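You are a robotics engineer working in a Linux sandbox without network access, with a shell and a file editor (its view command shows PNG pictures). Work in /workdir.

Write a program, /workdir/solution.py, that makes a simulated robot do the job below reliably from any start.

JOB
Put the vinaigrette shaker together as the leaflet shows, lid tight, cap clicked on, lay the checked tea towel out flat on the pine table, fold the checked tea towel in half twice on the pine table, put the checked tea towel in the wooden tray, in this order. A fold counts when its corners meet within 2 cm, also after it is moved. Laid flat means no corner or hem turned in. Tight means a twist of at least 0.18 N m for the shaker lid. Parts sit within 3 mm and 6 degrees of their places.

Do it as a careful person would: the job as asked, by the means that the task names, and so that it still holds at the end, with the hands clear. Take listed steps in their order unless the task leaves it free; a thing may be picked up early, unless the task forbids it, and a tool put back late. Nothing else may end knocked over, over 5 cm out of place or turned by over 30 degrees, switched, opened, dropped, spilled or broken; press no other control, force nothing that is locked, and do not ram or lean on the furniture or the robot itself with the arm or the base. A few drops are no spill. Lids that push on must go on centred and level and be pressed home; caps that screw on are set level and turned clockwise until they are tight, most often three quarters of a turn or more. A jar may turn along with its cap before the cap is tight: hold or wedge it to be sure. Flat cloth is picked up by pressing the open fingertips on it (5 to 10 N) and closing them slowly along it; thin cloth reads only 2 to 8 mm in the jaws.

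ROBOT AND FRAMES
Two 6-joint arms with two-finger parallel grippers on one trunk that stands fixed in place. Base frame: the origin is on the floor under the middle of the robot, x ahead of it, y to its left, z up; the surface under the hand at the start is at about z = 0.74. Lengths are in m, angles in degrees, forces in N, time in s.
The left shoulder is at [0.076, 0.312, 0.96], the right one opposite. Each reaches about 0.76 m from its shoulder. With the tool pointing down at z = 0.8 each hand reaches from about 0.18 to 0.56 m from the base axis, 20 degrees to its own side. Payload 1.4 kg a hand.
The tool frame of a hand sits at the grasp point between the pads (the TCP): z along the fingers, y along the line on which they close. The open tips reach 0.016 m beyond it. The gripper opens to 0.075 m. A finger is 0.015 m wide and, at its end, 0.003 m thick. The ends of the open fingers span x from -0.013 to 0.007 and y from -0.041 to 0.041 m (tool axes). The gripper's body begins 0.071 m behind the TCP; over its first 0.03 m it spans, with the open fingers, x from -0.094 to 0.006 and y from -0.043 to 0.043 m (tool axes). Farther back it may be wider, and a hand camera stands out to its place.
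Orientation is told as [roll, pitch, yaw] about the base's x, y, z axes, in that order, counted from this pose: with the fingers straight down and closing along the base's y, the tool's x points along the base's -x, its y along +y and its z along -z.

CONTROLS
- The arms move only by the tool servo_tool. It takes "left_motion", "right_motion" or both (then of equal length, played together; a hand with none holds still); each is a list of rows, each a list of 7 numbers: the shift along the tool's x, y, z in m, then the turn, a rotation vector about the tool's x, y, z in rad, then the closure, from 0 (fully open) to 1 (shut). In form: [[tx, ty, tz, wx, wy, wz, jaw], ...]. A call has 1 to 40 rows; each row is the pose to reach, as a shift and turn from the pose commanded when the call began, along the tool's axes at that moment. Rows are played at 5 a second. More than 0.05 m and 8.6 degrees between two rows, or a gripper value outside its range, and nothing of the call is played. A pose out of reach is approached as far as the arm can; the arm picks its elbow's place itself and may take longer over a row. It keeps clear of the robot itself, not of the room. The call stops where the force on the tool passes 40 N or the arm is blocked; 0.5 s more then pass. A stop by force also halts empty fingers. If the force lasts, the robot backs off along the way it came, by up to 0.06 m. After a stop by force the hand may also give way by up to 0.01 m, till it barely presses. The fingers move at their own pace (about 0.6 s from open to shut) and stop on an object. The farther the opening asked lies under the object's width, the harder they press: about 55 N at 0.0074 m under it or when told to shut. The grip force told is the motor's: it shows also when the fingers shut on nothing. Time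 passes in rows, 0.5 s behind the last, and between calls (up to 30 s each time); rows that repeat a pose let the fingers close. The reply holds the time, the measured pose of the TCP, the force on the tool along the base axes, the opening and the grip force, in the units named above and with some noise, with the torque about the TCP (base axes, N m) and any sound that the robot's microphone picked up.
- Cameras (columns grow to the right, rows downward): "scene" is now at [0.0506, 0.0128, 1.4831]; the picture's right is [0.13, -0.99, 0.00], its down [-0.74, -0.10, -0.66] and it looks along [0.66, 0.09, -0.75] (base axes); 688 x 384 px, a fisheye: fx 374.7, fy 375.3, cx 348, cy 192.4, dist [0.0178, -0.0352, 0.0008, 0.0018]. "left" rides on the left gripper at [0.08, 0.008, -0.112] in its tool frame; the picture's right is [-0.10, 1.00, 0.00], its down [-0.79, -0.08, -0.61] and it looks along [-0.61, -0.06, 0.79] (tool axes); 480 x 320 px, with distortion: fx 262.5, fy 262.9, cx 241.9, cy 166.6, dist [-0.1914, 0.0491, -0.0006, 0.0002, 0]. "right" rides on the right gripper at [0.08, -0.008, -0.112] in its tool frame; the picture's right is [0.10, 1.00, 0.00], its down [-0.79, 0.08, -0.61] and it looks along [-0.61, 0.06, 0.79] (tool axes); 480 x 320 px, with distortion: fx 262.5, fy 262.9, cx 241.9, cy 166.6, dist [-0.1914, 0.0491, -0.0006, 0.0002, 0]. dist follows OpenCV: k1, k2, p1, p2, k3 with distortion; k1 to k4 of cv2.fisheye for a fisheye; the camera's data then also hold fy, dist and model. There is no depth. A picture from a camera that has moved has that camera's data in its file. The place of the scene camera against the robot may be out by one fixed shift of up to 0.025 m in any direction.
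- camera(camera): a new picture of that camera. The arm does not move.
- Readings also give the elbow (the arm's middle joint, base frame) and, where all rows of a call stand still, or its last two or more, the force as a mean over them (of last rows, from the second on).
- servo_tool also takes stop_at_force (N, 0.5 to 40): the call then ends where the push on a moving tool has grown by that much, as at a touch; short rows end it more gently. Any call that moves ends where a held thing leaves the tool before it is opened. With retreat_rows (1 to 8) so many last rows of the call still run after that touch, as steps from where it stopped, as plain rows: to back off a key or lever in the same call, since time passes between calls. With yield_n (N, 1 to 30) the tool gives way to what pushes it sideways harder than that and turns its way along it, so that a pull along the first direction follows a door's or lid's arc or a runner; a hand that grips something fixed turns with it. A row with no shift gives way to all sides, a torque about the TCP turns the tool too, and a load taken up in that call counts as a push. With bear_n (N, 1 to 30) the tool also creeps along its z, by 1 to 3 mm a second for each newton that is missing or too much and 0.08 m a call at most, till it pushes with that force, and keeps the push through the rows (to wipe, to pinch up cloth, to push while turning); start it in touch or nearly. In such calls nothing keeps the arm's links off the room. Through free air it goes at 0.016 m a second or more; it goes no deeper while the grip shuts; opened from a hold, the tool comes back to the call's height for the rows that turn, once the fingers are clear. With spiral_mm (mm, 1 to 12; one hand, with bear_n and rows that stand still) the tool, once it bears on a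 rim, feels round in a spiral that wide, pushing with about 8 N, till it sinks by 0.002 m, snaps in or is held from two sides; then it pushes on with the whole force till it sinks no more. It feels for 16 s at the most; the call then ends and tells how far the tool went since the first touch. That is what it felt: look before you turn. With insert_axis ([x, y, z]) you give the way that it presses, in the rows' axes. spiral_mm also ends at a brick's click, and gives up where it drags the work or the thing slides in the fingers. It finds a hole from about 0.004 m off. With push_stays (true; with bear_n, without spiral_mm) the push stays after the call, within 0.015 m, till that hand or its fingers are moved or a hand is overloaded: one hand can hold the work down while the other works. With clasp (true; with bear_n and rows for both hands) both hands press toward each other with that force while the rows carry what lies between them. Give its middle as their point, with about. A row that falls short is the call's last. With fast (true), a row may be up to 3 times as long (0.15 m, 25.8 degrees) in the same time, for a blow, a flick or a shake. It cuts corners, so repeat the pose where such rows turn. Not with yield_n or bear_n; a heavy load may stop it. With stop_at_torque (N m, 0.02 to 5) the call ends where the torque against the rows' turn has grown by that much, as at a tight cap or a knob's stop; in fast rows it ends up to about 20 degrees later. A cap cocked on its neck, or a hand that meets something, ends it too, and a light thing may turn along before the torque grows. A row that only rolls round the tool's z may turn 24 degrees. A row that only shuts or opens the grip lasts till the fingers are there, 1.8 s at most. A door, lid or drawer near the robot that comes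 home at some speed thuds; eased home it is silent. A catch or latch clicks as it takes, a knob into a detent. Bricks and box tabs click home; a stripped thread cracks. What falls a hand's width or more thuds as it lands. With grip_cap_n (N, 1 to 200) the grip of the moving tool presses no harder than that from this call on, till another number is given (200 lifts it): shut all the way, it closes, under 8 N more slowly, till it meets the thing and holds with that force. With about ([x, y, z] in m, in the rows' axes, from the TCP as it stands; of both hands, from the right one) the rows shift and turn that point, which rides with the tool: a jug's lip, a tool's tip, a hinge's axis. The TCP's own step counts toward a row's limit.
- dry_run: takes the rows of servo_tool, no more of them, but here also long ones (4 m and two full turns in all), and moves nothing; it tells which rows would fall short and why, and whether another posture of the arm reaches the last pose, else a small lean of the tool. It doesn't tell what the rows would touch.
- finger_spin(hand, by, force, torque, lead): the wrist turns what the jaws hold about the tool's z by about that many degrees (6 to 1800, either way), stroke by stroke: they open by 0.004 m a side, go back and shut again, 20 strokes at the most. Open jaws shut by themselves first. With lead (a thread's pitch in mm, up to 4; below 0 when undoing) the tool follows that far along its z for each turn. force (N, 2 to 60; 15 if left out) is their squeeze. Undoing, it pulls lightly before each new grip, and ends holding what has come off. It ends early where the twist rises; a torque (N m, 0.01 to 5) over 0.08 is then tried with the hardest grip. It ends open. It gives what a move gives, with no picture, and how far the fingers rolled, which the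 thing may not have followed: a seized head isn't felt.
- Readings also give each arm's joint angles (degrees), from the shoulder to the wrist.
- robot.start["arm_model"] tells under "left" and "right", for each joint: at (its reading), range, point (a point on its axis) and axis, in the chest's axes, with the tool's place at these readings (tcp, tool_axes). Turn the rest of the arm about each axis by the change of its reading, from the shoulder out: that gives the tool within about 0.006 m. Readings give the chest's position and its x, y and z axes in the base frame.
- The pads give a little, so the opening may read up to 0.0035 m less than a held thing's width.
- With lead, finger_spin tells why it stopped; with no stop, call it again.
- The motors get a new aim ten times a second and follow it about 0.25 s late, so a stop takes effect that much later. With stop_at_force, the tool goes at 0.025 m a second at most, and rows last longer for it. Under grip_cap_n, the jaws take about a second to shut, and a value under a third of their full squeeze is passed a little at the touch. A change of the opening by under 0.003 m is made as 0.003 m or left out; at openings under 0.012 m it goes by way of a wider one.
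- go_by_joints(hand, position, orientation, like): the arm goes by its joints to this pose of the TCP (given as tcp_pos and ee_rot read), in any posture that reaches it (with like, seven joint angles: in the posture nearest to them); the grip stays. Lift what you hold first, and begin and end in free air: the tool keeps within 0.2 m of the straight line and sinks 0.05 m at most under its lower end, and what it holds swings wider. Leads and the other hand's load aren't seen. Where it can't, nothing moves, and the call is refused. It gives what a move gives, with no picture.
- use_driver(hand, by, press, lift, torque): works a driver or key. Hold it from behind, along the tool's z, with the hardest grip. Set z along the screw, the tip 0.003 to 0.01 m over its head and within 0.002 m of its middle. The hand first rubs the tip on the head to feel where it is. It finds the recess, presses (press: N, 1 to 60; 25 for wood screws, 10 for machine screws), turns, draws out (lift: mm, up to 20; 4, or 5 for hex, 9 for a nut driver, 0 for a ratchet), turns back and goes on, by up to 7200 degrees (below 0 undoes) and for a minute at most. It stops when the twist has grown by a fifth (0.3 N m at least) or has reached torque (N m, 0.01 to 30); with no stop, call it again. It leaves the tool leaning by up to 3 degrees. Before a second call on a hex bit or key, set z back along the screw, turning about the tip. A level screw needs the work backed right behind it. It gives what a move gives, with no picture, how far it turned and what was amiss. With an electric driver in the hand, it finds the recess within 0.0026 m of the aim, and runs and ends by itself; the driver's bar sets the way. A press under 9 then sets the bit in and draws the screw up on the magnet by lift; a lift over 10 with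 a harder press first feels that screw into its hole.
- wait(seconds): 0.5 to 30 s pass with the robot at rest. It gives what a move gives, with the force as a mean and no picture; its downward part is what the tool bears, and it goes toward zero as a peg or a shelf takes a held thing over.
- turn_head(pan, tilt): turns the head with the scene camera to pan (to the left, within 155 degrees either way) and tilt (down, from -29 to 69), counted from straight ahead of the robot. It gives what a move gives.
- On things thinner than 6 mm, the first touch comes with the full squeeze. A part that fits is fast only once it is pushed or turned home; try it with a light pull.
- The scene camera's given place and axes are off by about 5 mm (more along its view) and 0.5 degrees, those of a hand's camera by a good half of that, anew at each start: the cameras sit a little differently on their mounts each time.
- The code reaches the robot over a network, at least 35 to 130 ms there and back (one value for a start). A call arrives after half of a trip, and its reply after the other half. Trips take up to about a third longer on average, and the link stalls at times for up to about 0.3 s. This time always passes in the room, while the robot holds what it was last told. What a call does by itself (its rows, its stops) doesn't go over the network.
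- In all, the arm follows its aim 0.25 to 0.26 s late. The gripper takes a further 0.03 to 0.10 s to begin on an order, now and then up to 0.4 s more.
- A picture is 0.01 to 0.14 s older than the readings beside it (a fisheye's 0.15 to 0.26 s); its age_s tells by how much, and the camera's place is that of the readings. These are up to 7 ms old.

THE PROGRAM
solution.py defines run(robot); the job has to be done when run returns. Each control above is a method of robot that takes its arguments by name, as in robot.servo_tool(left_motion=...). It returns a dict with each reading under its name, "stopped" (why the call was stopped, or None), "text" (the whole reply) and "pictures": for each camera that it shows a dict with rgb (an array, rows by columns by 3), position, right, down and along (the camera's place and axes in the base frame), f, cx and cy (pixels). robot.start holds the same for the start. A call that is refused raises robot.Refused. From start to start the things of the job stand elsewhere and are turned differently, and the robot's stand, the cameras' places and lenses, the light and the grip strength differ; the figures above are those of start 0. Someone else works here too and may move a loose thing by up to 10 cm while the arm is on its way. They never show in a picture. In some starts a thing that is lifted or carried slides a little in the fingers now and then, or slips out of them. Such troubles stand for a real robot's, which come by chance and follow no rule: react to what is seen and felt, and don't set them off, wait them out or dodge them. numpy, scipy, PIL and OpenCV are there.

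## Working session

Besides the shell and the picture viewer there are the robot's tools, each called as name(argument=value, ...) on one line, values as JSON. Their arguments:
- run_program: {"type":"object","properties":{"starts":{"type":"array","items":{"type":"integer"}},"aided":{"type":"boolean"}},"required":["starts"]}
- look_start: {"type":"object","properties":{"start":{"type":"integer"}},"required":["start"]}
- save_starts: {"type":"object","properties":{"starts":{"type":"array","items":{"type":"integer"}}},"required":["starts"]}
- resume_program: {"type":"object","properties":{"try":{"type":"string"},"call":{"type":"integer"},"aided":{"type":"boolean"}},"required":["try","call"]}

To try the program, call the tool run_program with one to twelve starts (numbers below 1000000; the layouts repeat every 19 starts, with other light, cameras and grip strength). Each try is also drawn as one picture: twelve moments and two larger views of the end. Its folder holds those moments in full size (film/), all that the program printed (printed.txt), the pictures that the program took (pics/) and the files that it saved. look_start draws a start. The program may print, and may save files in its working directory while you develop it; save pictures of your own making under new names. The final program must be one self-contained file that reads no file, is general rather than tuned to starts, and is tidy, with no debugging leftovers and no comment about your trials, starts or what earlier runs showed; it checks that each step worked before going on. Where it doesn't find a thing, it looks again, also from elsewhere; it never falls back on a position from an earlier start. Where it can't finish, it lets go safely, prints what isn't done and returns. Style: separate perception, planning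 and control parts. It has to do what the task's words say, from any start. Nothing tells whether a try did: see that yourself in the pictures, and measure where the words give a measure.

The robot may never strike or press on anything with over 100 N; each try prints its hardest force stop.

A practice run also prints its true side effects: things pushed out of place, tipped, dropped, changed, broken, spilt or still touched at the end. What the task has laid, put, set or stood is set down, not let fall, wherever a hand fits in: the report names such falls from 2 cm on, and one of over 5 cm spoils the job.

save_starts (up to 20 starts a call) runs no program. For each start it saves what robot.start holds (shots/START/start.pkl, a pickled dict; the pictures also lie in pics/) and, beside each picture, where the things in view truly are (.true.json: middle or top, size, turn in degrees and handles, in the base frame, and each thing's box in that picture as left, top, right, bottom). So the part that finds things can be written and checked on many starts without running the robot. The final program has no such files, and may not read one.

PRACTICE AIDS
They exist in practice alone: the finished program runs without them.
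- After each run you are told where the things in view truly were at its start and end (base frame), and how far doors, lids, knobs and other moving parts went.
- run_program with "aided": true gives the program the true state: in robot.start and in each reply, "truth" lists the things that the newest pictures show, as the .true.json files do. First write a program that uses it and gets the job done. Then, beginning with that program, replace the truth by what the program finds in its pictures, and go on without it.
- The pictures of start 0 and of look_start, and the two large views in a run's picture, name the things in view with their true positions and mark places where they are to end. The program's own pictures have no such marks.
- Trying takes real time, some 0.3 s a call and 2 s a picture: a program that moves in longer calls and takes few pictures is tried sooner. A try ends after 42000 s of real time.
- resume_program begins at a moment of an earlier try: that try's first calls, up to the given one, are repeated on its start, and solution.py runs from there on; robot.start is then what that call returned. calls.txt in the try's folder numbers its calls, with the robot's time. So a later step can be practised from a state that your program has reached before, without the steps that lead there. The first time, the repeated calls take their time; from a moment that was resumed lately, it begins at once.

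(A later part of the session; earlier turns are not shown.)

```bash
cd /workdir/dev; cat w3.py w4.py | cut -c1-220; python3 w3.py 4 0.7 139_223:574,596,662,731 139_225:422,446,490,560 139_226:534,576,704,785
```

```text
"""w3.py cols scale RUN:n,n,n ... : scene views at these calls, ortho"""
from env import *
ims=[]
for a in sys.argv[3:]:
    r,ns=a.split(':'); r=glob.glob(f'/workdir/runs/{r.replace("_","_start")}')[0].split('/')[-1]; L=load_log(r)
    for n in map(int,ns.split(',')):
        v=[v for v in L['views'] if v.fisheye and v.call<=n][-1]
        from v9 import mark
        im=cv2.resize(mark(v)[120:340,220:550],(660,440),interpolation=cv2.INTER_CUBIC)
        cv2.putText(im,f"{r[9:]}:{v.call}",(4,24),0,0.9,(255,255,0),2); ims.append(im)
show(ims,int(sys.argv[1]),float(sys.argv[2]))
from env import *
from v9 import mark
ims=[]
for a in sys.argv[3:]:
    r,ns=a.split(':'); r=glob.glob(f'/workdir/runs/{r.replace("_","_start")}')[0].split('/')[-1]; L=load_log(r)
    for n in map(int,ns.split(',')):
        v=[v for v in L['views'] if v.fisheye and v.call<=n][-1]
        im=cv2.resize(mark(v)[0:340,150:580],None,fx=1.4,fy=1.4,interpolation=cv2.INTER_CUBIC)
        cv2.putText(im,f"{r[9:]}:{v.call}",(4,24),0,0.9,(255,255,0),2); ims.append(im)
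show(ims,int(sys.argv[1]),float(sys.argv[2]))
```

View /workdir/view/a.png

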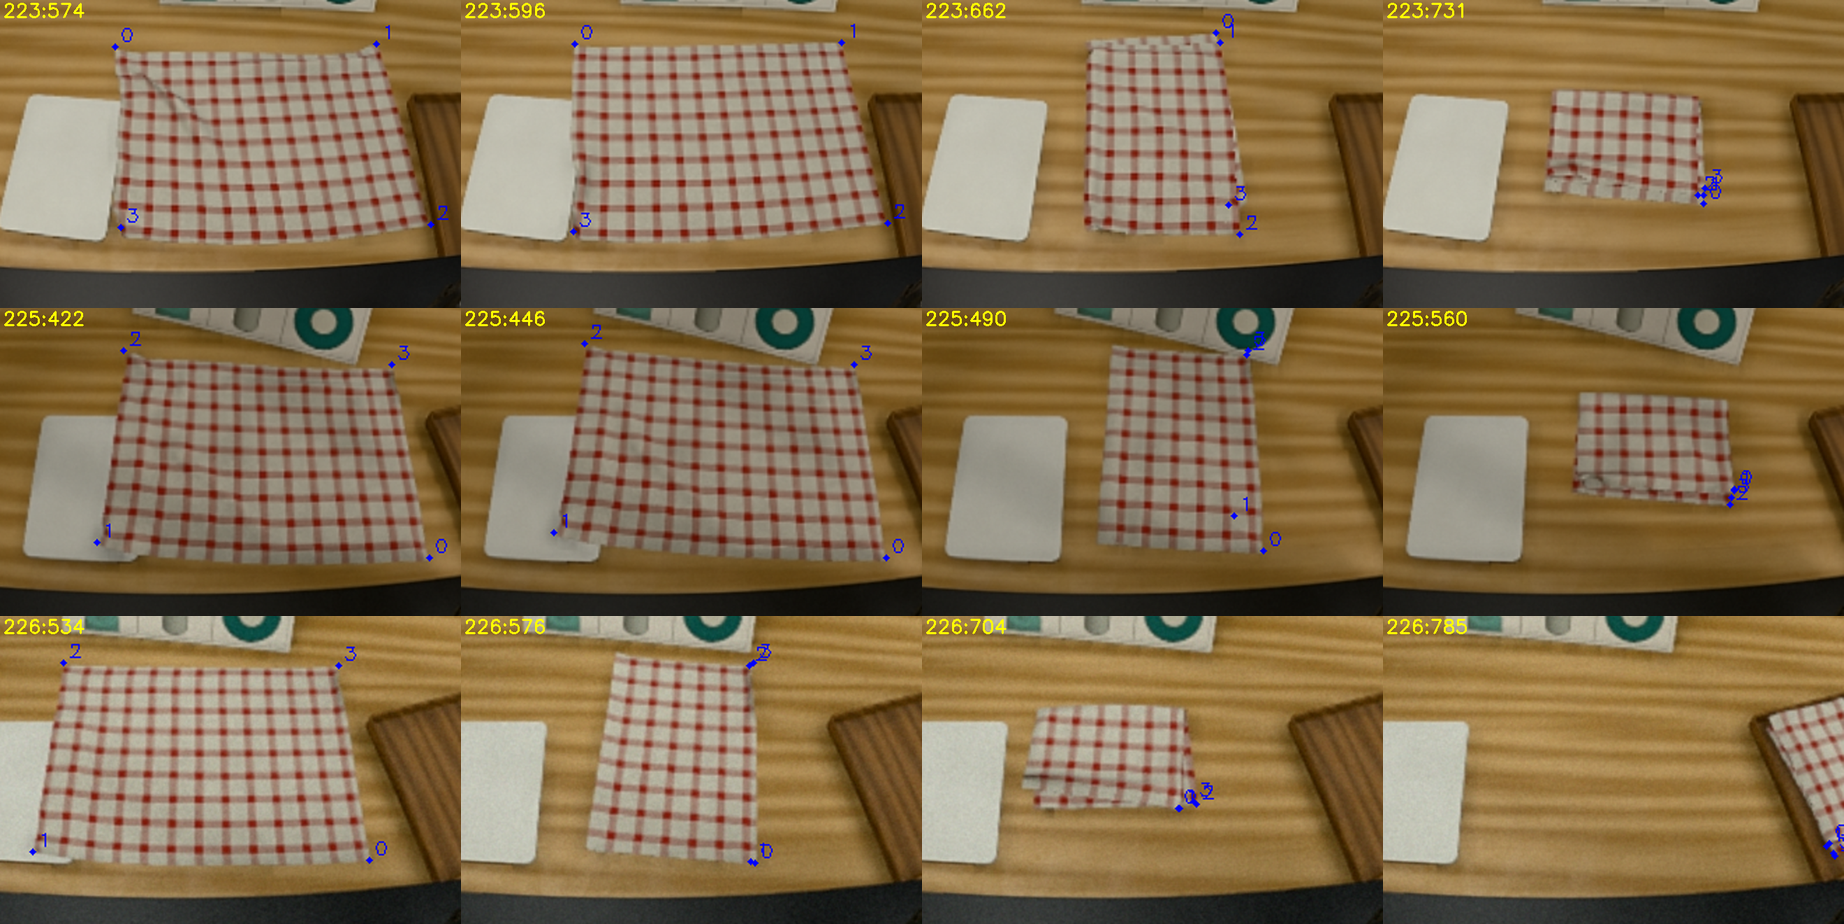

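```bash
cd /workdir/dev; for f in ../runs/13[679]_*/trace.txt; do o=$(grep -E "^\[[0-9]+\] (flat |over|checked|corners|tension|shut|in tray)" $f | awk '/tension/{t=t" "$3; next} {if(t!=""){printf "(T%s) ",t; t=""}; print}' | cut -c1-150); [ -n "$o" ] && echo "== ${f:8:12}" && echo "$o"; done; grep -h patted ../runs/13[679]_*/trace.txt | cut -d' ' -f2- | sort | uniq -c
```

```text
== 136_start190
[430] flat 928 [2 1 13 1] [488 341 492 352] [607 594] 0.97 0.753
[470] checked 1023 [[361 358] [248 250]] 5 -6 near [1 2] far [-4 -9] z [1 3 1 4]
[529] over 11 [5, 3] true [[-8 0] [1 6] [2 4]] z [1 1 29 36] max 37
[538] checked 1168 [[177 189] [254 253]] 18 0 [[-10 1] [-6 -1] [-4 -2]] z [1 1 5 10] max 11
[581] shut [[221, -55, 1], [223, -45, 1], [221, -49, 4], [220, -53, 10]] [([4, 0, -1], {})]
[581] shut 0.0037 [[-10 2] [-6 0] [-2 -1]] z [1 1 4 10] max 12
[589] checked 1271 [[189 180] [257 257]] 9 -97 [[-4 -1] [-3 -4] [5 -4]] z [6 7 14 17] max 13
[589] in tray 3
== 136_start191
[436] flat 923 [7 8 1 1] [495 356 494 356] [607 612] 1.0 0.751
[477] checked 1019 [[362 359] [247 249]] 7 -5 near [-3 -4] far [7 12] z [3 10 1 2]
[522] checked 1100 [[364 368] [248 250]] 9 -8 near [-10 1] far [15 15] z [1 9 1 2]
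[530] checked 1120 [[363 368] [248 250]] 9 -8 near [-10 1] far [15 15] z [1 9 1 2]
[538] checked 1140 [[364 367] [248 249]] 9 -8 near [-10 1] far [15 15] z [1 9 1 2]
[686] flat 1474 [6 4 2 1] [494 353 496 352] [613 602] 0.99 0.752
[727] checked 1574 [[361 362] [247 248]] 10 -6 near [-5 -11] far [10 13] z [3 7 1 5]
[735] checked 1594 [[362 362] [246 248]] 10 -6 near [-5 -11] far [10 13] z [3 7 1 5]
[743] checked 1613 [[361 362] [246 248]] 10 -6 near [-5 -11] far [10 13] z [3 7 1 5]
[790] checked 1700 [[362 364] [249 249]] 10 -8 near [-8 -9] far [13 13] z [3 9 1 5]
== 136_start192
[464] flat 978 [5 1 13 1] [497 354 493 354] [609 608] 1.0 0.753
[507] checked 1084 [[361 356] [247 248]] 5 -5 near [1 -6] far [-1 -10] z [1 2 1 10]
[554] checked 1168 [[321 330] [261 243]] 23 -17 near [21 7] far [32 36] z [2 4 5 10]
== 136_start193
[746] flat 1604 [1 2 12 9] [491 348 491 351] [605 600] 0.98 0.752
[792] checked 1712 [[360 357] [249 248]] 5 -4 near [4 13] far [-6 -11] z [1 1 1 9]
[847] over 11 [-7, 16] true [[-11 9] [-2 25] [-4 16]] z [1 17 24 40] max 42
[850] over 7 [1, 8] true [[6 14] [-10 10] [2 8]] z [1 16 18 34] max 34
[853] over 7 [-5, 6] true [[0 12] [-11 11] [-3 4]] z [1 16 18 34] max 33
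[862] checked 1877 [[184 188] [252 260]] 18 -4 [[-15 19] [-23 21] [-14 8]] z [1 6 7 13] max 32
[904] shut [[226, -66, 9], [224, -71, 6], [213, -74, 14], [206, -89, 1]] [([0, 2, 0], {})]
[904] shut 0.0034 [[-17 19] [-22 21] [-15 8]] z [1 6 9 14] max 32
[912] checked 1975 [[187 188] [252 267]] 13 -94 [[-12 15] [-9 14] [-9 8]] z [6 18 19 22] max 23
[912] in tray 7
== 136_start194
[415] flat 857 [3 3 3 12] [494 351 492 349] [600 609] 0.98 0.752
[460] checked 958 [[361 360] [248 250]] 4 -6 near [0 -6] far [-3 -5] z [1 5 1 14]
[508] checked 1045 [[363 360] [248 250]] 6 -7 near [-4 -2] far [-6 -6] z [1 8 1 14]
[516] checked 1065 [[363 360] [248 250]] 6 -7 near [-4 -2] far [-6 -6] z [1 8 1 14]
[524] checked 1084 [[362 360] [248 250]] 6 -7 near [-4 -2] far [-6 -6] z [1 8 1 14]
== 136_start200
[412] flat 878 [1 1 6 1] [494 354 489 348] [609 600] 0.98 0.755
[460] checked 988 [[362 361] [249 247]] 5 -7 near [2 -4] far [2 7] z [1 2 1 2]
[524] over 11 [-12, 20] true [[-12 8] [-8 13] [-8 15]] z [1 1 33 46] max 48
[527] over 3 [-16, 15] true [[-12 8] [-12 9] [-10 11]] z [1 1 33 46] max 47
[530] over -7 [-16, 17] true [[-12 8] [-10 11] [-8 12]] z [1 1 31 44] max 45
[533] over -16 [-13, 16] true [[-12 8] [-9 11] [-7 12]] z [1 1 32 45] max 46
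[536] over -25 [-12, 17] true [[-11 8] [-7 11] [-5 13]] z [1 1 32 45] max 46
== 136_start204
[612] flat 1350 [13 7 1 5] [474 356 491 346] [603 591] 0.96 0.755
[617] checked 1357 [[359 355] [499 493]] 9 1 [[-4 491] [-356 17] [-350 491]] z [1 5 7 13] max 603
[622] checked 1364 [[359 354] [501 494]] 9 1 [[-4 491] [-356 17] [-350 491]] z [1 5 7 13] max 603
[768] flat 1684 [14 1 8 1] [495 352 489 356] [610 602] 0.99 0.754
[812] checked 1788 [[364 363] [249 250]] 7 0 near [10 -7] far [5 -5] z [2 6 11 14]
[870] over 11 [5, 11] true [[7 -11] [13 6] [23 -1]] z [1 1 27 37] max 43
[873] over 14 [13, 9] true [[7 -11] [20 4] [32 -4]] z [1 1 28 37] max 48
[876] over 22 [9, 8] true [[8 -11] [15 3] [29 -5]] z [1 1 28 37] max 46
[879] over 28 [10, 10] true [[7 -11] [14 5] [30 -4]] z [1 1 28 38] max 48
[882] over 34 [-5, 3] true [[-8 13] [-9 12] [7 2]] z [1 2 23 33] max 37
[891] checked 1988 [[196 195] [251 251]] 14 3 [[9 -7] [-13 15] [0 1]] z [1 1 6 11] max 32
[918] shut [[184, -89, 6], [173, -104, 10], [167, -115, 1], [173, -105, 1]] [([0, 6, -1], {})]
[918] shut 0.0077 [[9 -7] [-14 13] [-1 0]] z [1 1 6 10] max 31
[926] checked 2057 [[193 100] [256 313]] 47 -95 [[-5 3] [-13 15] [4 4]] z [6 7 17 18] max 23
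== 137_start207
[384] flat 780 [1 10 10 1] [493 354 494 354] [610 605] 0.99 0.752
[448] checked 983 [[362 359] [250 249]] 5 1 near [-3 -1] far [15 -19] z [6 1 2 4]
== 137_start209
[552] flat 1185 [1 5 6 4] [497 351 494 354] [609 607] 0.99 0.753
[596] checked 1287 [[362 360] [249 249]] 6 -8 near [-6 1] far [-4 -6] z [3 1 1 7]
[654] over [5 11] [31 -8] [-10 17] drag [-24 15] [[-7 10] [29 -5] [26 2]] z [4 9 25 39] max 46
[661] over [21 8] [25 4] [-11 15] drag [-16 12] [[-5 8] [26 5] [23 12]] z [5 9 27 42] max 45
[668] over [33 11] [29 -1] [-9 11] drag [-16 10] [[-7 5] [25 1] [26 6]] z [5 8 28 44] max 49
[675] over [47 12] [22 5] [-14 13] drag [-10 8] [[-5 3] [24 6] [27 15]] z [7 9 25 43] max 48
[687] checked 1564 [[155 172] [246 244]] 41 -6 near [4 -3] far [32 -5] z [4 3 6 14]
== 137_start210
[673] flat 1342 [7 8 3 8] [492 352 498 353] [612 604] 0.99 0.759
[711] checked 1427 [[363 364] [249 250]] 5 -7 near [-2 0] far [-9 -4] z [8 1 4 9]
[768] over [5 11] [13 13] [-1 1] drag [-5 5] [[-6 -2] [8 9] [8 7]] z [1 3 35 40] max 41
[775] over [9 20] [19 6] [-1 1] drag [-6 6] [[-5 -3] [16 1] [15 -1]] z [1 2 30 35] max 39
[782] over [16 25] [21 5] [-1 1] drag [-8 6] [[-4 -2] [18 1] [19 -2]] z [1 3 30 36] max 40
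== 137_start211
[449] flat 956 [3 6 8 1] [489 355 497 351] [609 604] 0.99 0.752
[511] checked 1140 [[362 361] [250 249]] 6 1 near [2 0] far [-2 1] z [5 3 1 3]
[534] checked 1186 [[364 362] [249 249]] 7 2 near [3 1] far [-2 2] z [5 3 1 3]
[596] over [5 11] [23 1] [-1 1] drag [-10 6] [[-8 -3] [13 -1] [18 -1]] z [1 1 26 29] max 38
[603] over [15 13] [21 1] [-2 1] drag [-7 6] [[-9 -1] [10 2] [15 2]] z [1 3 25 29] max 35
[610] over [24 15] [22 1] [-1 1] drag [-8 6] [[-2 -6] [18 -3] [23 -4]] z [1 3 25 29] max 36
[617] over [34 17] [19 2] [-1 1] drag [-6 6] [[-2 -5] [16 -2] [20 -2]] z [1 3 26 30] max 35
[626] checked 1431 [[173 176] [252 254]] 11 -3 [[-2 -6] [13 -8] [11 -6]] z [2 3 4 5] max 15
[630] corners [[-6 -4] [-7 -3] [5 -6] [-5 -3] [-6 -2]] 13
[673] shut [[253, 64, 2], [248, 66, 2], [244, 52, 4], [246, 54, 5]] [([-2, 0, -1], {})]
[673] shut 0.0041 [[-1 -5] [13 -7] [11 -6]] z [2 2 4 5] max 15
[681] checked 1550 [[186 184] [252 252]] 8 -96 [[0 -5] [3 -8] [5 -7]] z [6 7 8 10] max 9
[681] in tray 2
[685] corners [[57 -37] [2 -7] [52 -8]] 63
== 137_start213
[455] flat 950 [1 2 1 1] [494 353 497 355] [613 606] 0.99 0.749
[535] checked 1173 [[370 368] [249 248]] 16 5 near [12 -13] far [6 0] z [1 5 5 1]
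[596] over [5 11] [3 15] [-1 2] drag [5 -1] [[1 2] [8 19] [21 16]] z [1 3 17 34] max 42
[603] over [2 21] [10 5] [-1 0] drag [1 2] [[-1 -2] [13 8] [26 4]] z [1 3 17 35] max 43
[612] checked 1350 [[181 178] [251 251]] 5 2 [[-2 -2] [4 9] [13 5]] z [1 2 7 7] max 17
[616] corners [[-6 -1] [-7 0] [-6 0] [0 -23] [-1 -23]] 25
[659] shut [[217, -62, 1], [215, -59, 2], [227, -65, 7], [223, -74, 7]] [([1, -2, 0], {})]
[659] shut 0.0043 [[-3 -2] [3 10] [12 6]] z [1 2 7 7] max 18
[667] checked 1464 [[194 190] [254 260]] 10 -93 [[-1 -3] [-2 9] [1 5]] z [6 7 11 12] max 13
[667] in tray 3
[671] corners [[6 -4] [5 -2] [7 5]] 9
== 137_start216
[421] flat 905 [2 2 18 1] [491 351 485 354] [611 593] 0.98 0.758
[484] checked 1090 [[364 361] [249 250]] 7 -6 near [3 -4] far [5 -6] z [3 1 1 5]
[541] over [5 11] [8 -3] [-11 10] drag [1 5] [[-8 7] [5 10] [11 9]] z [1 3 6 21] max 26
[550] checked 1232 [[199 196] [249 255]] 11 -3 [[-8 7] [4 10] [8 8]] z [2 3 7 14] max 19
[554] corners [[-1 0] [-11 8] [4 8] [-1 2] [-12 12]] 16
[598] shut [[280, 9, 2], [289, 17, 3], [290, 3, 7], [288, 0, 12]] [([2, -2, 0], {})]
[598] shut 0.0038 [[-10 7] [4 11] [7 10]] z [2 3 7 12] max 19
[606] checked 1352 [[200 178] [250 261]] 19 -107 [[-5 6] [8 11] [13 9]] z [8 11 12 16] max 19
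[606] in tray 1
[610] corners [[7 -1] [-1 6] [17 10]] 19
== 137_start217
[439] flat 943 [1 1 9 8] [494 353 489 350] [613 596] 0.99 0.749
[502] checked 1136 [[363 361] [249 252]] 5 -2 near [11 7] far [1 0] z [6 5 1 11]
[557] over [5 11] [17 18] [-1 1] drag [-6 2] [[-1 -12] [10 3] [17 10]] z [2 1 21 28] max 39
[564] over [11 21] [16 16] [-1 1] drag [-5 5] [[2 -12] [16 0] [21 8]] z [2 1 20 27] max 38
[571] over [16 31] [10 12] [-8 15] drag [1 11] [[6 -14] [8 1] [13 8]] z [1 1 22 29] max 37
[578] over [18 39] [3 17] [-1 1] drag [7 5] [[6 -16] [7 -3] [12 5]] z [1 1 22 30] max 36
[585] over [14 49] [5 17] [-1 1] drag [7 6] [[5 -16] [7 -3] [11 5]] z [1 1 22 31] max 37
[592] over [12 59] [-3 11] [-1 1] drag [14 7] [[4 -16] [-1 -9] [2 -2]] z [1 1 21 30] max 32
[601] checked 1433 [[187 189] [262 270]] 28 -10 [[4 -13] [-34 26] [-26 28]] z [1 1 1 14] max 55
[605] corners [[2 -13] [-37 27] [-31 26] [6 -25] [5 -24]] 68
== 139_start220
[383] flat 815 [8 9 5 2] [490 352 493 349] [602 606] 0.99 0.75
[429] checked 927 [[365 362] [246 249]] 11 2 near [-4 -1] far [-10 -10] z [5 1 1 9]
[479] checked 1025 [[335 350] [248 240]] 16 -15 near [6 1] far [-11 -11] z [4 1 1 10]
== 139_start223
[596] flat 1266 [5 4 5 21] [494 352 483 347] [608 593] 0.97 0.761
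[622] checked 1332 [[358 359] [499 494]] 9 1 [[4 491] [-341 471] [-350 7]] z [4 6 21 5] max 600
[662] checked 1434 [[359 379] [239 250]] 17 -2 near [-49 -14] far [-22 -4] z [6 5 1 8]
(T 3.3 3 0.8 1.9) [722] over [10 13] [4 0] [-1 1] drag [-9 0] [[-16 -1] [15 3] [-3 8]] z [1 4 26 14] max 38
[731] checked 1580 [[183 193] [256 259]] 11 -6 [[-15 -1] [11 -3] [-4 11]] z [1 3 4 7] max 26
[735] corners [[-18 -3] [-19 -1] [-7 9] [-15 -1] [-15 0]] 16
[791] shut [[170, -89, 3], [172, -104, 1], [181, -101, 7], [169, -115, 4]] [([0, 2, 1], {})]
[791] shut 0.0037 [[-15 -2] [11 -3] [-3 9]] z [1 3 4 7] max 26
== 139_start225
[446] flat 922 [5 25 3 4] [492 352 487 357] [612 596] 0.97 0.765
[490] checked 1022 [[362 368] [247 248]] 3 -5 near [-56 -42] far [-2 1] z [17 1 1 5]
(T 2.7 2.7 3.1 3.3) [549] over [10 13] [10 -1] [-14 9] drag [-7 7] [[-12 4] [19 2] [13 5]] z [1 5 30 32] max 40
(T 3) [551] over [10 13] [1 0] [-13 7] drag [3 5] [[-12 4] [9 4] [3 6]] z [1 5 30 32] max 33
[560] checked 1165 [[200 202] [249 255]] 15 -3 [[-12 3] [9 -5] [5 0]] z [1 3 4 21] max 25
[564] corners [[-13 6] [-14 7] [5 1] [0 5] [-12 12]] 20
[585] checked 1212 [[185 193] [248 246]] 17 -75 [[-13 2] [9 -5] [5 0]] z [1 3 3 21] max 26
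[591] checked 1220 [[184 193] [247 247]] 17 -75 [[-13 2] [9 -5] [5 0]] z [1 3 3 21] max 26
== 139_start226
[534] flat 1103 [7 8 1 8] [494 345 490 353] [605 602] 0.98 0.756
[576] checked 1198 [[361 358] [242 249]] 8 -5 near [-2 -6] far [-3 -6] z [13 3 4 9]
[634] checked 1304 [[365 360] [243 247]] 7 -8 near [-1 -3] far [-4 -5] z [13 3 3 11]
(T 3.1 5.1 3.3 4.5) [693] over [10 13] [6 16] [-1 1] drag [-6 -3] [[-6 -3] [6 16] [7 17]] z [1 2 26 38] max 43
(T 3.9) [695] over [10 13] [0 12] [-1 1] drag [1 -2] [[-5 -3] [-1 14] [1 15]] z [1 2 25 37] max 40
[704] checked 1448 [[202 187] [249 242]] 27 -5 [[-5 -3] [-15 22] [-17 25]] z [1 2 6 12] max 33
[708] corners [[-6 -4] [-7 -2] [-19 -14] [-4 -11] [-5 -11]] 16
[777] shut [[193, -71, 13], [191, -73, 6], [171, -91, 2], [175, -95, 1]] [([1, 3, 0], {})]
[777] shut 0.0038 [[-5 -3] [-17 21] [-18 24]] z [1 2 6 13] max 32
[785] checked 1612 [[193 192] [259 269]] 14 -76 [[-1 -4] [-10 15] [-9 17]] z [6 8 13 20] max 25
[785] in tray 7
[789] corners [[7 -6] [-4 16] [0 15]] 24
     32 patted ['left', 'right']
     33 patted ['right', 'left']
```

```bash
cd /workdir/dev; cat src/64_stow.py
```

```text
class Stower(ClothHandler):
    """Moves the folded towel into the tray without letting it hang. The sheet's axis runs from its corners to its crease."""

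    ROOM, NEAREST, BITE, LIFT = 0.12, 0.295, 0.02, 0.05

    def slide(self, start, goal, thickness=0.0):
        """Presses on a flat thing and slides it from one Slab to another."""
        arm, poses = plan_slide(self.rig.arms, start, goal, thickness, self.room)
        self.rig.follow({arm: [overhead(arm, poses[0]), poses[0].raised(0.025)]}, gap=0.008)
        self.press({arm: poses[0]}, 8)
        for first in (1, 3, 5):
            push = arm.load + UP * np.clip(0.6 * (arm.force[2] - 7), -3, 3)
            self.rig.follow({arm: [pose.raised(0.004) for pose in poses[first:first + 2]]}, pace=0.012, push={arm: push}, free=False)
            trace("slid", arm.force, mm(arm.pose.p - arm.target.p)); spy("sliding"); trace("sl", fold_truth(start.yaw + wrap(goal.yaw - start.yaw) * (first + 1) / 6))  #DBG
        self.rig.relax(arm)
        self.release(arm, gap=0.008)
        park(self.rig, arm)

    def square_up(self, sheet):
        """Brings the towel to lie beside the tray, with its crease toward it. It is turned on a wide arc, so that it is never pushed."""
        self.layout.follow_tray(self.rig.look())
        tray = self.layout.tray
        x, y, _ = tray.at(0, TRAY_SIZE[1] / 2 + self.ROOM + sheet.half(0))
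        place = Slab(vec(max(x, self.NEAREST), y), tray.yaw - 90, QUARTERED)
        for leeway in (1, 1, 1, 1.3, 1.6, 2):
            now = Slab(sheet.at(0, 0)[:2], sheet.yaw, QUARTERED)
            trace("square", mm(now.centre - place.centre), round(place.yaw - now.yaw), fold_truth(sheet.yaw))  #DBG
            if max(abs(place.yaw - now.yaw) / 9, norm(place.centre - now.centre) / 0.022) < leeway:
                return sheet
            self.slide(now, replace(place, centre=vec(self.NEAREST, y)) if abs(place.yaw - now.yaw) > 55 else place)
            sheet = self.measure(0.25 * now.yaw + 0.75 * place.yaw)
        raise Trouble("the folded towel does not slide into place")

    def take_crease(self, sheet):
        """Slides a finger under the middle of the crease and shuts the hand. Tells whether it holds all four layers."""
        right, inward, edge = self.rig.right, -heading(sheet.yaw), sheet.at(sheet.size[0] / 2, 0)
        way = rotation(UP * 25) @ inward
        start = scooping(edge - way * 0.025 + inward * 0.01, sheet.yaw + 90, 0.04)
        self.rig.travel(right, start.raised(0.04), hold=0)
        sag = self.press_on({right: start}, 0.04, 4.5, 0.005)[right]
        spy("edge", right)  #DBG
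        for step, push in ((0, 0.8 * way - 2 * UP), (0.03, 1.5 * (way - UP))):
            self.rig.straight({right: right.pose.shifted(way * step)}, pace=0.005, least=2, push={right: push}, free=False, stop_at_force=15)
        spy("under", right); trace("under", mm((right.pose.p - start.p) @ inward - 0.013), fold_truth(sheet.yaw), mm(C().mean(0)))  #DBG
        self.rig.straight({right: right.pose.raised(0.003)}, least=2, free=False)
        self.work_jaws({right: right.target.shifted(-right.target.R[:, 1] * 0.01)}, 0, rows=4)
        self.grips[right] = Grip(station_of(right), sheet.yaw + 180, sag)
        spy("shut", right); trace("shut", right.opening, fold_truth(sheet.yaw), level=0)  #DBG
        return right.opening > 0.002

    def leave_crease(self):
        right = self.rig.right
        self.grips.clear()
        self.work_jaws({right: right.target}, 0.022, rows=4)
        self.rig.straight({right: right.target.backed(0.035)}, pace=0.006, hold=0)
        self.release(right, gap=0.022)
        park(self.rig, right)

    def draw_in(self):
        """Draws the towel low over the tray's wall."""
        right, tray, wall = self.rig.right, self.layout.tray, TRAY_SIZE[1] / 2
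        way = [(wall + self.ROOM - 0.01, 0.028), (wall + 0.07, self.LIFT), (wall, self.LIFT), (0.05, self.LIFT), (0, 0.9 * self.LIFT),
               (self.BITE + 0.02 - wall, 0.03)]
        self.carry({right: [self.grips[right].station(tray.at(0.005, across, TABLE + height), tray.yaw + 90, heading(tray.yaw - 90) * 10)
                            for across, height in way]}, 0.01)

    def stow(self, sheet):
        for _ in range(3):
            sheet = self.square_up(sheet)
            mark(f"turned{ncall()}", self)  #DBG
            if self.take_crease(sheet):
                break
            self.leave_crease()
            sheet = Sheet(self.survey(), sheet.yaw)
        else:
            raise Trouble("the folded towel is not to be taken by its crease")
        self.draw_in()
        self.leave_crease()
        sheet = self.checked(self.layout.tray.yaw - 90, QUARTERED, "the folds have come apart on the way into the tray", 3)
        trace("in tray", mm(self.layout.tray.distance(sheet.cloth.contour).max()), level=0)  #DBG
        if self.layout.tray.distance(sheet.cloth.contour).max() > 0.008:
            raise Untidy("the towel hangs over the tray's wall")
        self.check_corners(sheet, "the corners have parted on the way into the tray")

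    def restore_board(self):
        """Slides the board back if the towel has dragged it along."""
        home = self.layout.board
        for _ in range(3):
            board = find_board(self.rig.look())
            turn = board and wrap(home.yaw - board.yaw, 180)
            if board is None or norm(board.centre - home.centre) < 0.035 and abs(turn) < 20:
                return
            self.slide(board, replace(home, yaw=board.yaw + turn), BOARD_HEIGHT)
```

```bash
cd /workdir/dev; python3 q.py 4 0.95 139_start226:686-708 139_start223:719-735 139_start225:546-564:h; python3 a9.py 139_226:680-703 | cut -c1-170; grep -E "^\[(68[0-9]|69[0-9])\]" ../runs/139_start226/trace.txt | grep -E "tension|lower|hangs|carry|pinched" | cut -c1-200
```

```text
14
139_226:680-703
680 1386.1 [279 93 757] [-3 0 12] 40 [243 -124 763] [0 1 1] 2 
681 1387.5 [279 93 757] [-2 0 12] 40 [243 -124 763] [1 1 2] 2 
682 1388.9 [279 93 757] [-2 -1 12] 40 [243 -124 763] [0 0 1] 2 
683 1390.3 [279 93 757] [-2 -1 11] 40 [243 -124 763] [0 0 0] 2 
684 1397.3 [278 95 757] [-1 -2 13] 5 [243 -124 763] [0 1 2] 2 
685 1398.5 [281 90 769] [2 -1 -2] 5 [243 -124 763] [0 1 1] 2 
687 1406.0 [295 74 994] [0 -4 -1] 5 [278 -151 999] [1 2 -1] 2 
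688 1409.2 [267 114 1116] [2 -5 -2] 4 [270 -118 1112] [0 5 -2] 2 
690 1417.7 [512 115 898] [-2 -3 0] 5 [517 -112 905] [2 4 -2] 2 
692 1425.5 [378 101 770] [1 -5 -2] 5 [366 -126 774] [4 4 -1] 2 
694 1427.5 [372 97 769] [3 -6 0] 4 [359 -129 773] [4 3 -2] 2 
696 1429.2 [378 107 773] [1 -6 -1] 4 [360 -118 778] [3 2 -1] 2 
697 1431.0 [378 120 773] [1 -3 -1] 4 [354 -120 780] [3 1 -1] 14 
698 1433.2 [378 120 773] [2 -2 -1] 4 [364 -162 791] [1 0 -1] 14 
699 1435.7 [352 122 773] [3 -2 -1] 40 [364 -162 791] [1 0 -2] 14 
700 1438.1 [352 122 773] [2 0 0] 40 [364 -163 791] [0 0 -2] 40 
701 1439.9 [353 118 821] [0 1 -1] 40 [361 -164 840] [0 0 -1] 40 
702 1441.8 [354 152 939] [-1 0 -1] 40 [356 -200 941] [-1 0 -2] 40 
703 1447.6 [208 511 1024] [1 2 1] 75 [208 -477 988] [2 -2 2] 74 
[686] pinched [('left', 0.0047, -99, 9, 'holds c1 at [ -67. -202.    5.]')]
[686] carry 0.141 [(11, 11, -98, 0), (74, 74, -98, 0)]
[687] tension 3.1 [44, 232] 205
[687] carry 0.172 [(28, 28, -90, 0), (75, 72, -90, 0)]
[688] tension 5.1 [44, 222] 206
[689] hangs uv [[0, 0], [-3, 8], [18, -27], [28, -12]] z [402, 400, 56, 52] max 351
[689] carry 0.161 [(20, 10, -90, 0), (70, 70, -90, 0)]
[690] tension 3.3 [44, 220] 206
[691] lower [(np.True_, 94, [15, 212, 0], {}), (np.True_, 97, [23, -22, 0], {2: [1, -5, 2], 3: [7, -1, 1]})]
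[691] carry 0.119 [(14, 8, -88, 0), (70, 38, 10, 0)]
[692] tension 4.5 [44, 213] 209
[693] carry 0.113 [(8, 8, -88, 0), (41, 38, 10, 0)]
[694] tension 3.9 [44, 208] 208
```

View /workdir/view/a.png

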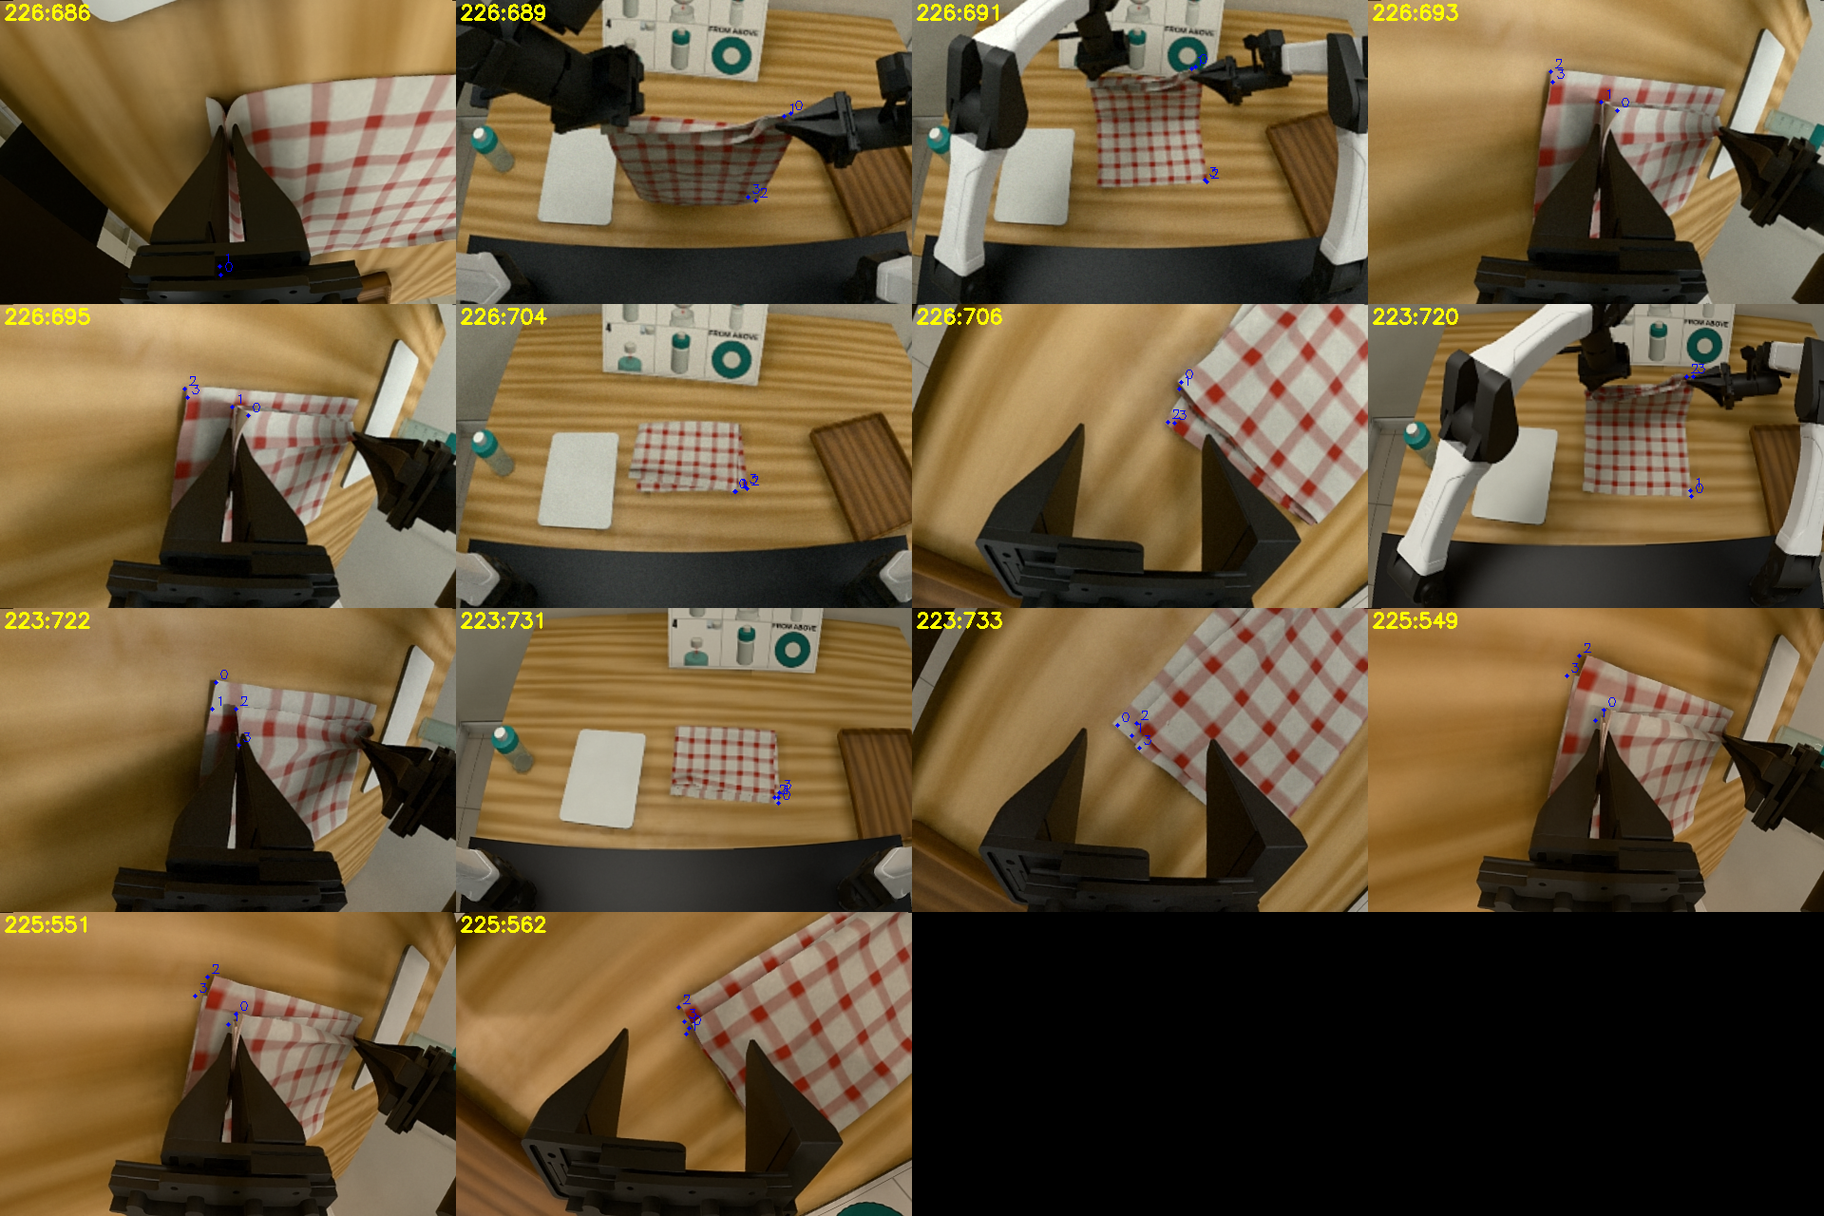

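```bash
cd /workdir/dev; cat a9.py; cat > i1.py <<'E'
from env import *
def show_calls(r,a,b):
    L=load_log(r,False)
    for k,(n,blob) in L['states'].items():
        if a-60<=n<=b+10:
            arms=unplain(pickle.loads(blob))[0]
            print(k,n,[(m.name[0],mm(m.pose.p-m.target.p),(m.q-m.goal).round(1).tolist(),m.unsure.astype(int).tolist()) for m in arms])
    for i in range(a,b):
        name,args,rep=L['calls'][i-1]
        if rep and (rep.get('stopped') or 'reach' in rep.get('text','') or 'commanded' in rep.get('text','')): print(i,name,[l for l in rep['text'].splitlines() if not re.match(r'(left|right)_|time|chest|head',l)])
show_calls(sys.argv[1],int(sys.argv[2]),int(sys.argv[3]))
E
python3 i1.py 139_start226 635 704 | cut -c1-330;  python3 i1.py 137_start217 505 602 | cut -c1-330; python3 i1.py 137_start213 540 612 | cut -c1-330; python3 - <<'E'
import sys; sys.path.insert(0,'.')
from env import *
L=load_log('139_start226',False); print(L['calls'][687][2]['text'])
E
```

```text
from env import *
for a in sys.argv[1:]:
    r,ns=a.split(':'); L=load_log(r.replace('_','_start'),False); lo,hi=map(int,ns.split('-')); print(a)
    for k in range(lo,hi+1):
        c=L['calls'][k-1]; p=c[2]
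        if c[0]!='camera': print(k,p['time'],*[terse(mm(p[h+'_tcp_pos']),np.round(p[h+'_force']).astype(int).tolist(),mm(p[h+'_opening'])) for h in ('left','right')],(p.get('stopped') or '')[:40])
SecondFold576 576 [('l', [7, 5, 4], [-1.6, 1.6, -2.3, 0.3, 1.8, -1.1], [0, 0, 0, 0, 0, 0]), ('r', [2, 1, 9], [-0.3, 0.1, -2.1, 1.9, 1.1, 1.1], [0, 0, 0, 0, 0, 0])]
SecondFold634 634 [('l', [7, 3, 4], [-1.0, 0.1, -0.9, -0.8, 0.7, -1.3], [0, 0, 0, 0, 0, 0]), ('r', [-1, 2, -5], [-1.7, -0.7, 1.8, -1.3, 3.2, -1.3], [0, 0, 0, 0, 0, 0])]
held686 686 [('l', [3, -4, 6], [-0.2, -1.4, 0.2, -0.4, 0.2, 0.5], [0, 0, 0, 0, 0, 0]), ('r', [-5, -3, -3], [-0.5, 0.8, 0.4, 0.4, 0.1, -0.6], [0, 0, 0, 0, 0, 0])]
Stower708 708 [('l', [5, 11, 24], [0.2, 0.5, -5.8, 2.4, 0.8, -0.9], [0, 0, 0, 1, 0, 0]), ('r', [4, 4, -10], [-0.6, 0.6, 1.8, -1.5, 2.8, -0.4], [0, 0, 0, 0, 0, 0])]
SecondFold502 502 [('l', [0, -2, -2], [0.1, -0.2, 0.6, -0.1, -0.6, 0.1], [0, 0, 0, 0, 0, 0]), ('r', [4, -4, 18], [2.9, 3.1, -6.6, 5.3, -4.0, 0.6], [0, 0, 0, 0, 0, 0])]
held550 550 [('l', [3, -1, -1], [0.1, 0.1, 0.2, -1.0, 0.3, -0.1], [0, 0, 0, 0, 0, 0]), ('r', [-9, -2, 0], [-0.5, 0.1, 1.5, -0.1, 0.2, -0.3], [0, 0, 0, 0, 0, 0])]
laid610 610 [('l', [0, -1, 0], [0.0, -0.5, 0.4, -0.2, -0.2, -0.1], [0, 0, 0, 0, 0, 0]), ('r', [2, 1, 1], [0.4, -0.1, -0.1, 0.0, 0.2, 0.1], [0, 0, 0, 0, 0, 0])]
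SecondFold535 535 [('l', [1, 0, 6], [-0.9, -1.0, -0.5, 0.2, 1.1, -0.5], [0, 0, 0, 0, 0, 0]), ('r', [6, -3, 7], [2.1, 2.2, -3.5, 2.3, -2.0, 0.3], [0, 0, 0, 0, 0, 0])]
held589 589 [('l', [0, -2, -2], [-0.2, 0.3, 0.1, -0.9, 0.2, -0.2], [0, 0, 0, 0, 0, 0]), ('r', [-10, 0, 3], [-0.0, -0.1, 1.3, 0.6, 0.7, 0.4], [0, 0, 0, 0, 0, 0])]
Stower616 616 [('l', [-8, 6, 13], [1.1, 1.0, -3.8, 3.5, 1.5, 0.9], [0, 0, 0, 1, 0, 0]), ('r', [3, 3, -1], [-0.1, -0.0, 0.3, -0.2, 1.2, 0.6], [0, 0, 0, 0, 0, 0])]
time: 1409.2
left_tcp_pos: [0.2672, 0.1144, 1.1156]
left_ee_rot: [16.4, -25.2, -95.9]
left_force: [1.6, -4.9, -2.4]
left_mean force: [0.28, -4.89, -2.23]
left_torque: [-0.15, 0.02, -0.07]
left_opening: 0.0045
left_grip_force: 12.3
left_joint angles: [43.1, -11.1, 0.0, 85.3, 77.3, 81.1, -46.8]
left_elbow: [0.037, 0.3209, 1.2192]
right_tcp_pos: [0.2699, -0.1184, 1.1125]
right_ee_rot: [-6.1, 73.8, -98.0]
right_force: [0.0, 5.2, -2.5]
right_mean force: [0.0, 5.23, -1.27]
right_torque: [0.2, -0.05, 0.05]
right_opening: 0.0025
right_grip_force: 51.2
right_joint angles: [2.7, -19.0, 0.0, 127.6, 56.8, 16.7, 106.9]
right_elbow: [-0.0057, -0.303, 1.21]
left joints allow a turn about the tool's z of: [70.0, -180.0]
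right joints allow a turn about the tool's z of: [10.0, -240.0]
chest position: [-0.0002, -0.0001, 0.96]
chest axes: [[1.0, 0.0, 0.0], [0.0, 1.0, 0.0], [0.0, 0.0, 1.0]]
head pan, tilt: [0.0, 58.0]
```

```bash
cd /workdir/dev; cat > i2.py <<'E'
from env import *
np.set_printoptions(precision=1,suppress=True,linewidth=200)
r,cp,b=sys.argv[1],sys.argv[2],int(sys.argv[3])
L=load_log(r,False); n,blob=L['states'][cp]; arms=unplain(pickle.loads(blob))[0]
for a in arms: print(a.name,'trim',a.trim.ravel(),'course',a.course,'play',a.chain.play(a.q))
Cb={a:a.chain.forward(a.aim) for a in arms}
for i in range(n,b):
    name,args,rep=L['calls'][i-1]
    if name!='servo_tool' and i>n: continue
    out=[]
    for a in arms:
        if i>n:
            a.read(rep)
            if (m:=args.get(a.name+'_motion')): Cb[a]=Cb[a].then(Pose(vec(m[-1][:3]),rotation(np.degrees(m[-1][3:6]))))
        d=a.chain.inverse(Cb[a])-a.q
        out.append(f"{a.name[0]} aim-q {d} tcp {mm(Cb[a].p-a.chain.forward(a.q).p)} F {a.force} defl {a.chain.deflection(a.q,-a.force)}")
    print(i,'\n    '.join(out))
E
python3 i2.py 139_start226 held686 704
```

```text
left trim [ 0.9  0.8 -0.2 -0.1 -0.7 -1.   0.8 -0.4  0.1  1.  -0.8 -1. ] course [-1. -1.  1.  1.  1.  1.] play [0.4 1.1 0.9 0.8 0.7 0.8]
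right trim [ 0.1 -0.5  0.5  1.   0.3  0.7  0.  -0.5 -0.1  0.6  1.   1. ] course [-1.   1.   1.  -1.   0.4 -1. ] play [0.4 1.1 0.9 0.8 0.7 0.8]
686 l aim-q [ 0.6 -1.5  0.6  1.1 -0.1 -0.7] tcp [-2, 5, 6] F [ 1.1 -1.3 -0.7] defl [ 0.   0.1  0.5  1.8  0.2 -0.3]
    r aim-q [-0.1  0.2  1.2 -0.2  0.3  0.6] tcp [-8, -1, 0] F [-0.3  0.8  1.4] defl [-0.2  0.2 -0.  -0.5 -1.6 -0.4]
687 l aim-q [ 2.1 -0.7 -1.9  5.2  3.2 -1. ] tcp [3, 26, 12] F [-0.5 -3.8 -1.3] defl [ 0.7 -0.4  0.1  2.2  3.  -0. ]
    r aim-q [-0.9 -1.2 -0.5  0.7 -0.5  3.1] tcp [5, -4, 4] F [ 0.8  2.2 -1.2] defl [-0.3 -0.2 -0.1  0.2  1.1 -0.2]
688 l aim-q [ 2.7 -0.  -2.3  6.8  5.4 -0.7] tcp [0, 37, 4] F [ 0.3 -4.9 -2.2] defl [ 0.7 -0.9 -0.2  2.5  3.4  0.1]
    r aim-q [-0.5  0.1 -2.   1.1 -1.9  2.4] tcp [7, -2, 3] F [ 0.   5.2 -1.3] defl [-0.8 -0.2 -0.2 -0.1  1.   0. ]
690 l aim-q [ 2.4  1.1  1.7  3.   2.8 -1.1] tcp [-10, 34, -14] F [-2.6 -2.5 -0.4] defl [ 1.2 -0.2 -0.3 -1.4  3.3  0.6]
    r aim-q [-2.3 -1.8  1.7  0.7  0.5  0.4] tcp [1, -18, 8] F [ 3.6  4.1 -1.6] defl [-0.9 -0.4  0.3  1.2  1.7 -0.9]
692 l aim-q [ 1.7 -1.6  1.9  2.5  4.  -1.1] tcp [-4, 29, 7] F [ 2.4 -5.4 -1.3] defl [ 0.9  0.4  1.2  5.1  3.1 -0.6]
    r aim-q [-0.9 -1.6  1.5  1.1 -3.7 -0.3] tcp [-5, -15, 1] F [ 3.2  3.6 -1.3] defl [-0.4  0.2  0.9  3.5 -1.8 -0.5]
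694 l aim-q [ 1.6 -1.5  1.6  2.5  3.5 -1.3] tcp [-4, 26, 7] F [ 2.3 -4.5 -1. ] defl [ 0.7  0.4  1.1  4.5  2.3 -0.6]
    r aim-q [-0.5 -1.5  1.3  1.2 -3.4  0.2] tcp [-5, -12, 2] F [ 3.1  3.4 -1.8] defl [-0.4  0.1  0.8  3.5 -1.4 -0.4]
696 l aim-q [ 2.3 -1.7  1.7  2.5  2.2 -0.1] tcp [-4, 27, 7] F [ 2.3 -4.8 -1. ] defl [ 0.8  0.4  1.1  4.6  2.7 -0.6]
    r aim-q [-0.4 -1.2  0.9  1.1 -1.   0.5] tcp [-4, -5, 5] F [ 3.5  2.4 -1.5] defl [-0.1  0.2  0.9  3.5 -0.6 -0.2]
697 l aim-q [ 1.5 -1.6  1.2  1.6  0.3 -0.3] tcp [-4, 15, 7] F [ 2.  -1.9 -0.9] defl [ 0.2  0.2  0.6  2.8  0.5 -0.5]
    r aim-q [-0.4 -1.6  0.9  1.6 -0.5  0.5] tcp [-4, -4, 9] F [ 2.3  0.1 -1.4] defl [ 0.3 -0.   0.5  2.3  0.9  0.2]
698 l aim-q [ 1.5 -1.6  1.3  1.5  0.3 -0.3] tcp [-4, 14, 7] F [ 2.1 -1.8 -0.9] defl [ 0.1  0.2  0.6  2.8  0.5 -0.5]
    r aim-q [-0.8 -1.3 -0.6  2.1 -0.6 -0.5] tcp [3, -6, 10] F [ 0.7  0.4 -0.8] defl [-0.  -0.1  0.1  0.9  0.1  0. ]
699 l aim-q [ 0.8 -1.5  0.8  0.2 -0.1 -1.4] tcp [0, 4, 6] F [ 3.  -1.4 -0.9] defl [-0.1  0.3  0.8  3.4 -0.4 -0.7]
    r aim-q [-0.8 -1.3 -0.6  2.  -0.6 -0.4] tcp [2, -6, 10] F [ 0.2  0.7 -1.5] defl [-0.1 -0.3 -0.   0.8  0.3  0.1]
700 l aim-q [ 0.8 -1.5  0.7  0.2 -0.1 -1.5] tcp [0, 4, 6] F [ 2.8 -1.3 -1.2] defl [-0.1  0.1  0.7  3.2 -0.4 -0.7]
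    r aim-q [-0.7 -1.3 -0.5  1.7 -0.4 -0.1] tcp [3, -5, 10] F [ 0.5  0.7 -1.4] defl [-0.1 -0.2  0.   1.   0.2  0.1]
701 l aim-q [ 0.8 -1.4 -1.2  1.9 -0.1 -1.6] tcp [4, 2, 13] F [ 0.1  0.7 -0.7] defl [-0.2 -0.2 -0.2 -0.2 -0.5 -0. ]
    r aim-q [-0.6 -1.1 -1.3  2.4 -0.4 -0.2] tcp [3, -4, 12] F [-0.4  0.2 -1. ] defl [-0.1 -0.3 -0.2  0.1  0.4  0.1]
702 l aim-q [ 1.8 -1.1 -1.3  1.9 -0.1  0.2] tcp [3, 10, 12] F [-1.4 -0.2 -1.4] defl [ 0.2 -0.3 -0.4 -0.9  1.   0.3]
    r aim-q [-1.  -0.6 -2.   2.4 -0.7 -0.3] tcp [2, -7, 11] F [-0.9  0.3 -1.7] defl [-0.1 -0.4 -0.3  0.   0.8  0.2]
703 l aim-q [ 2.  -1.   0.3  2.   1.6 -0.7] tcp [-17, -2, 3] F [1.6 1.8 1.7] defl [ 0.1  0.2  0.7  2.5  0.3 -0.1]
    r aim-q [-0.1 -0.6 -0.3  0.7 -2.1  0.6] tcp [-6, -2, 3] F [ 1.8 -1.3  1.3] defl [-0.1  0.2  0.6  2.  -0.6 -0.1]
```

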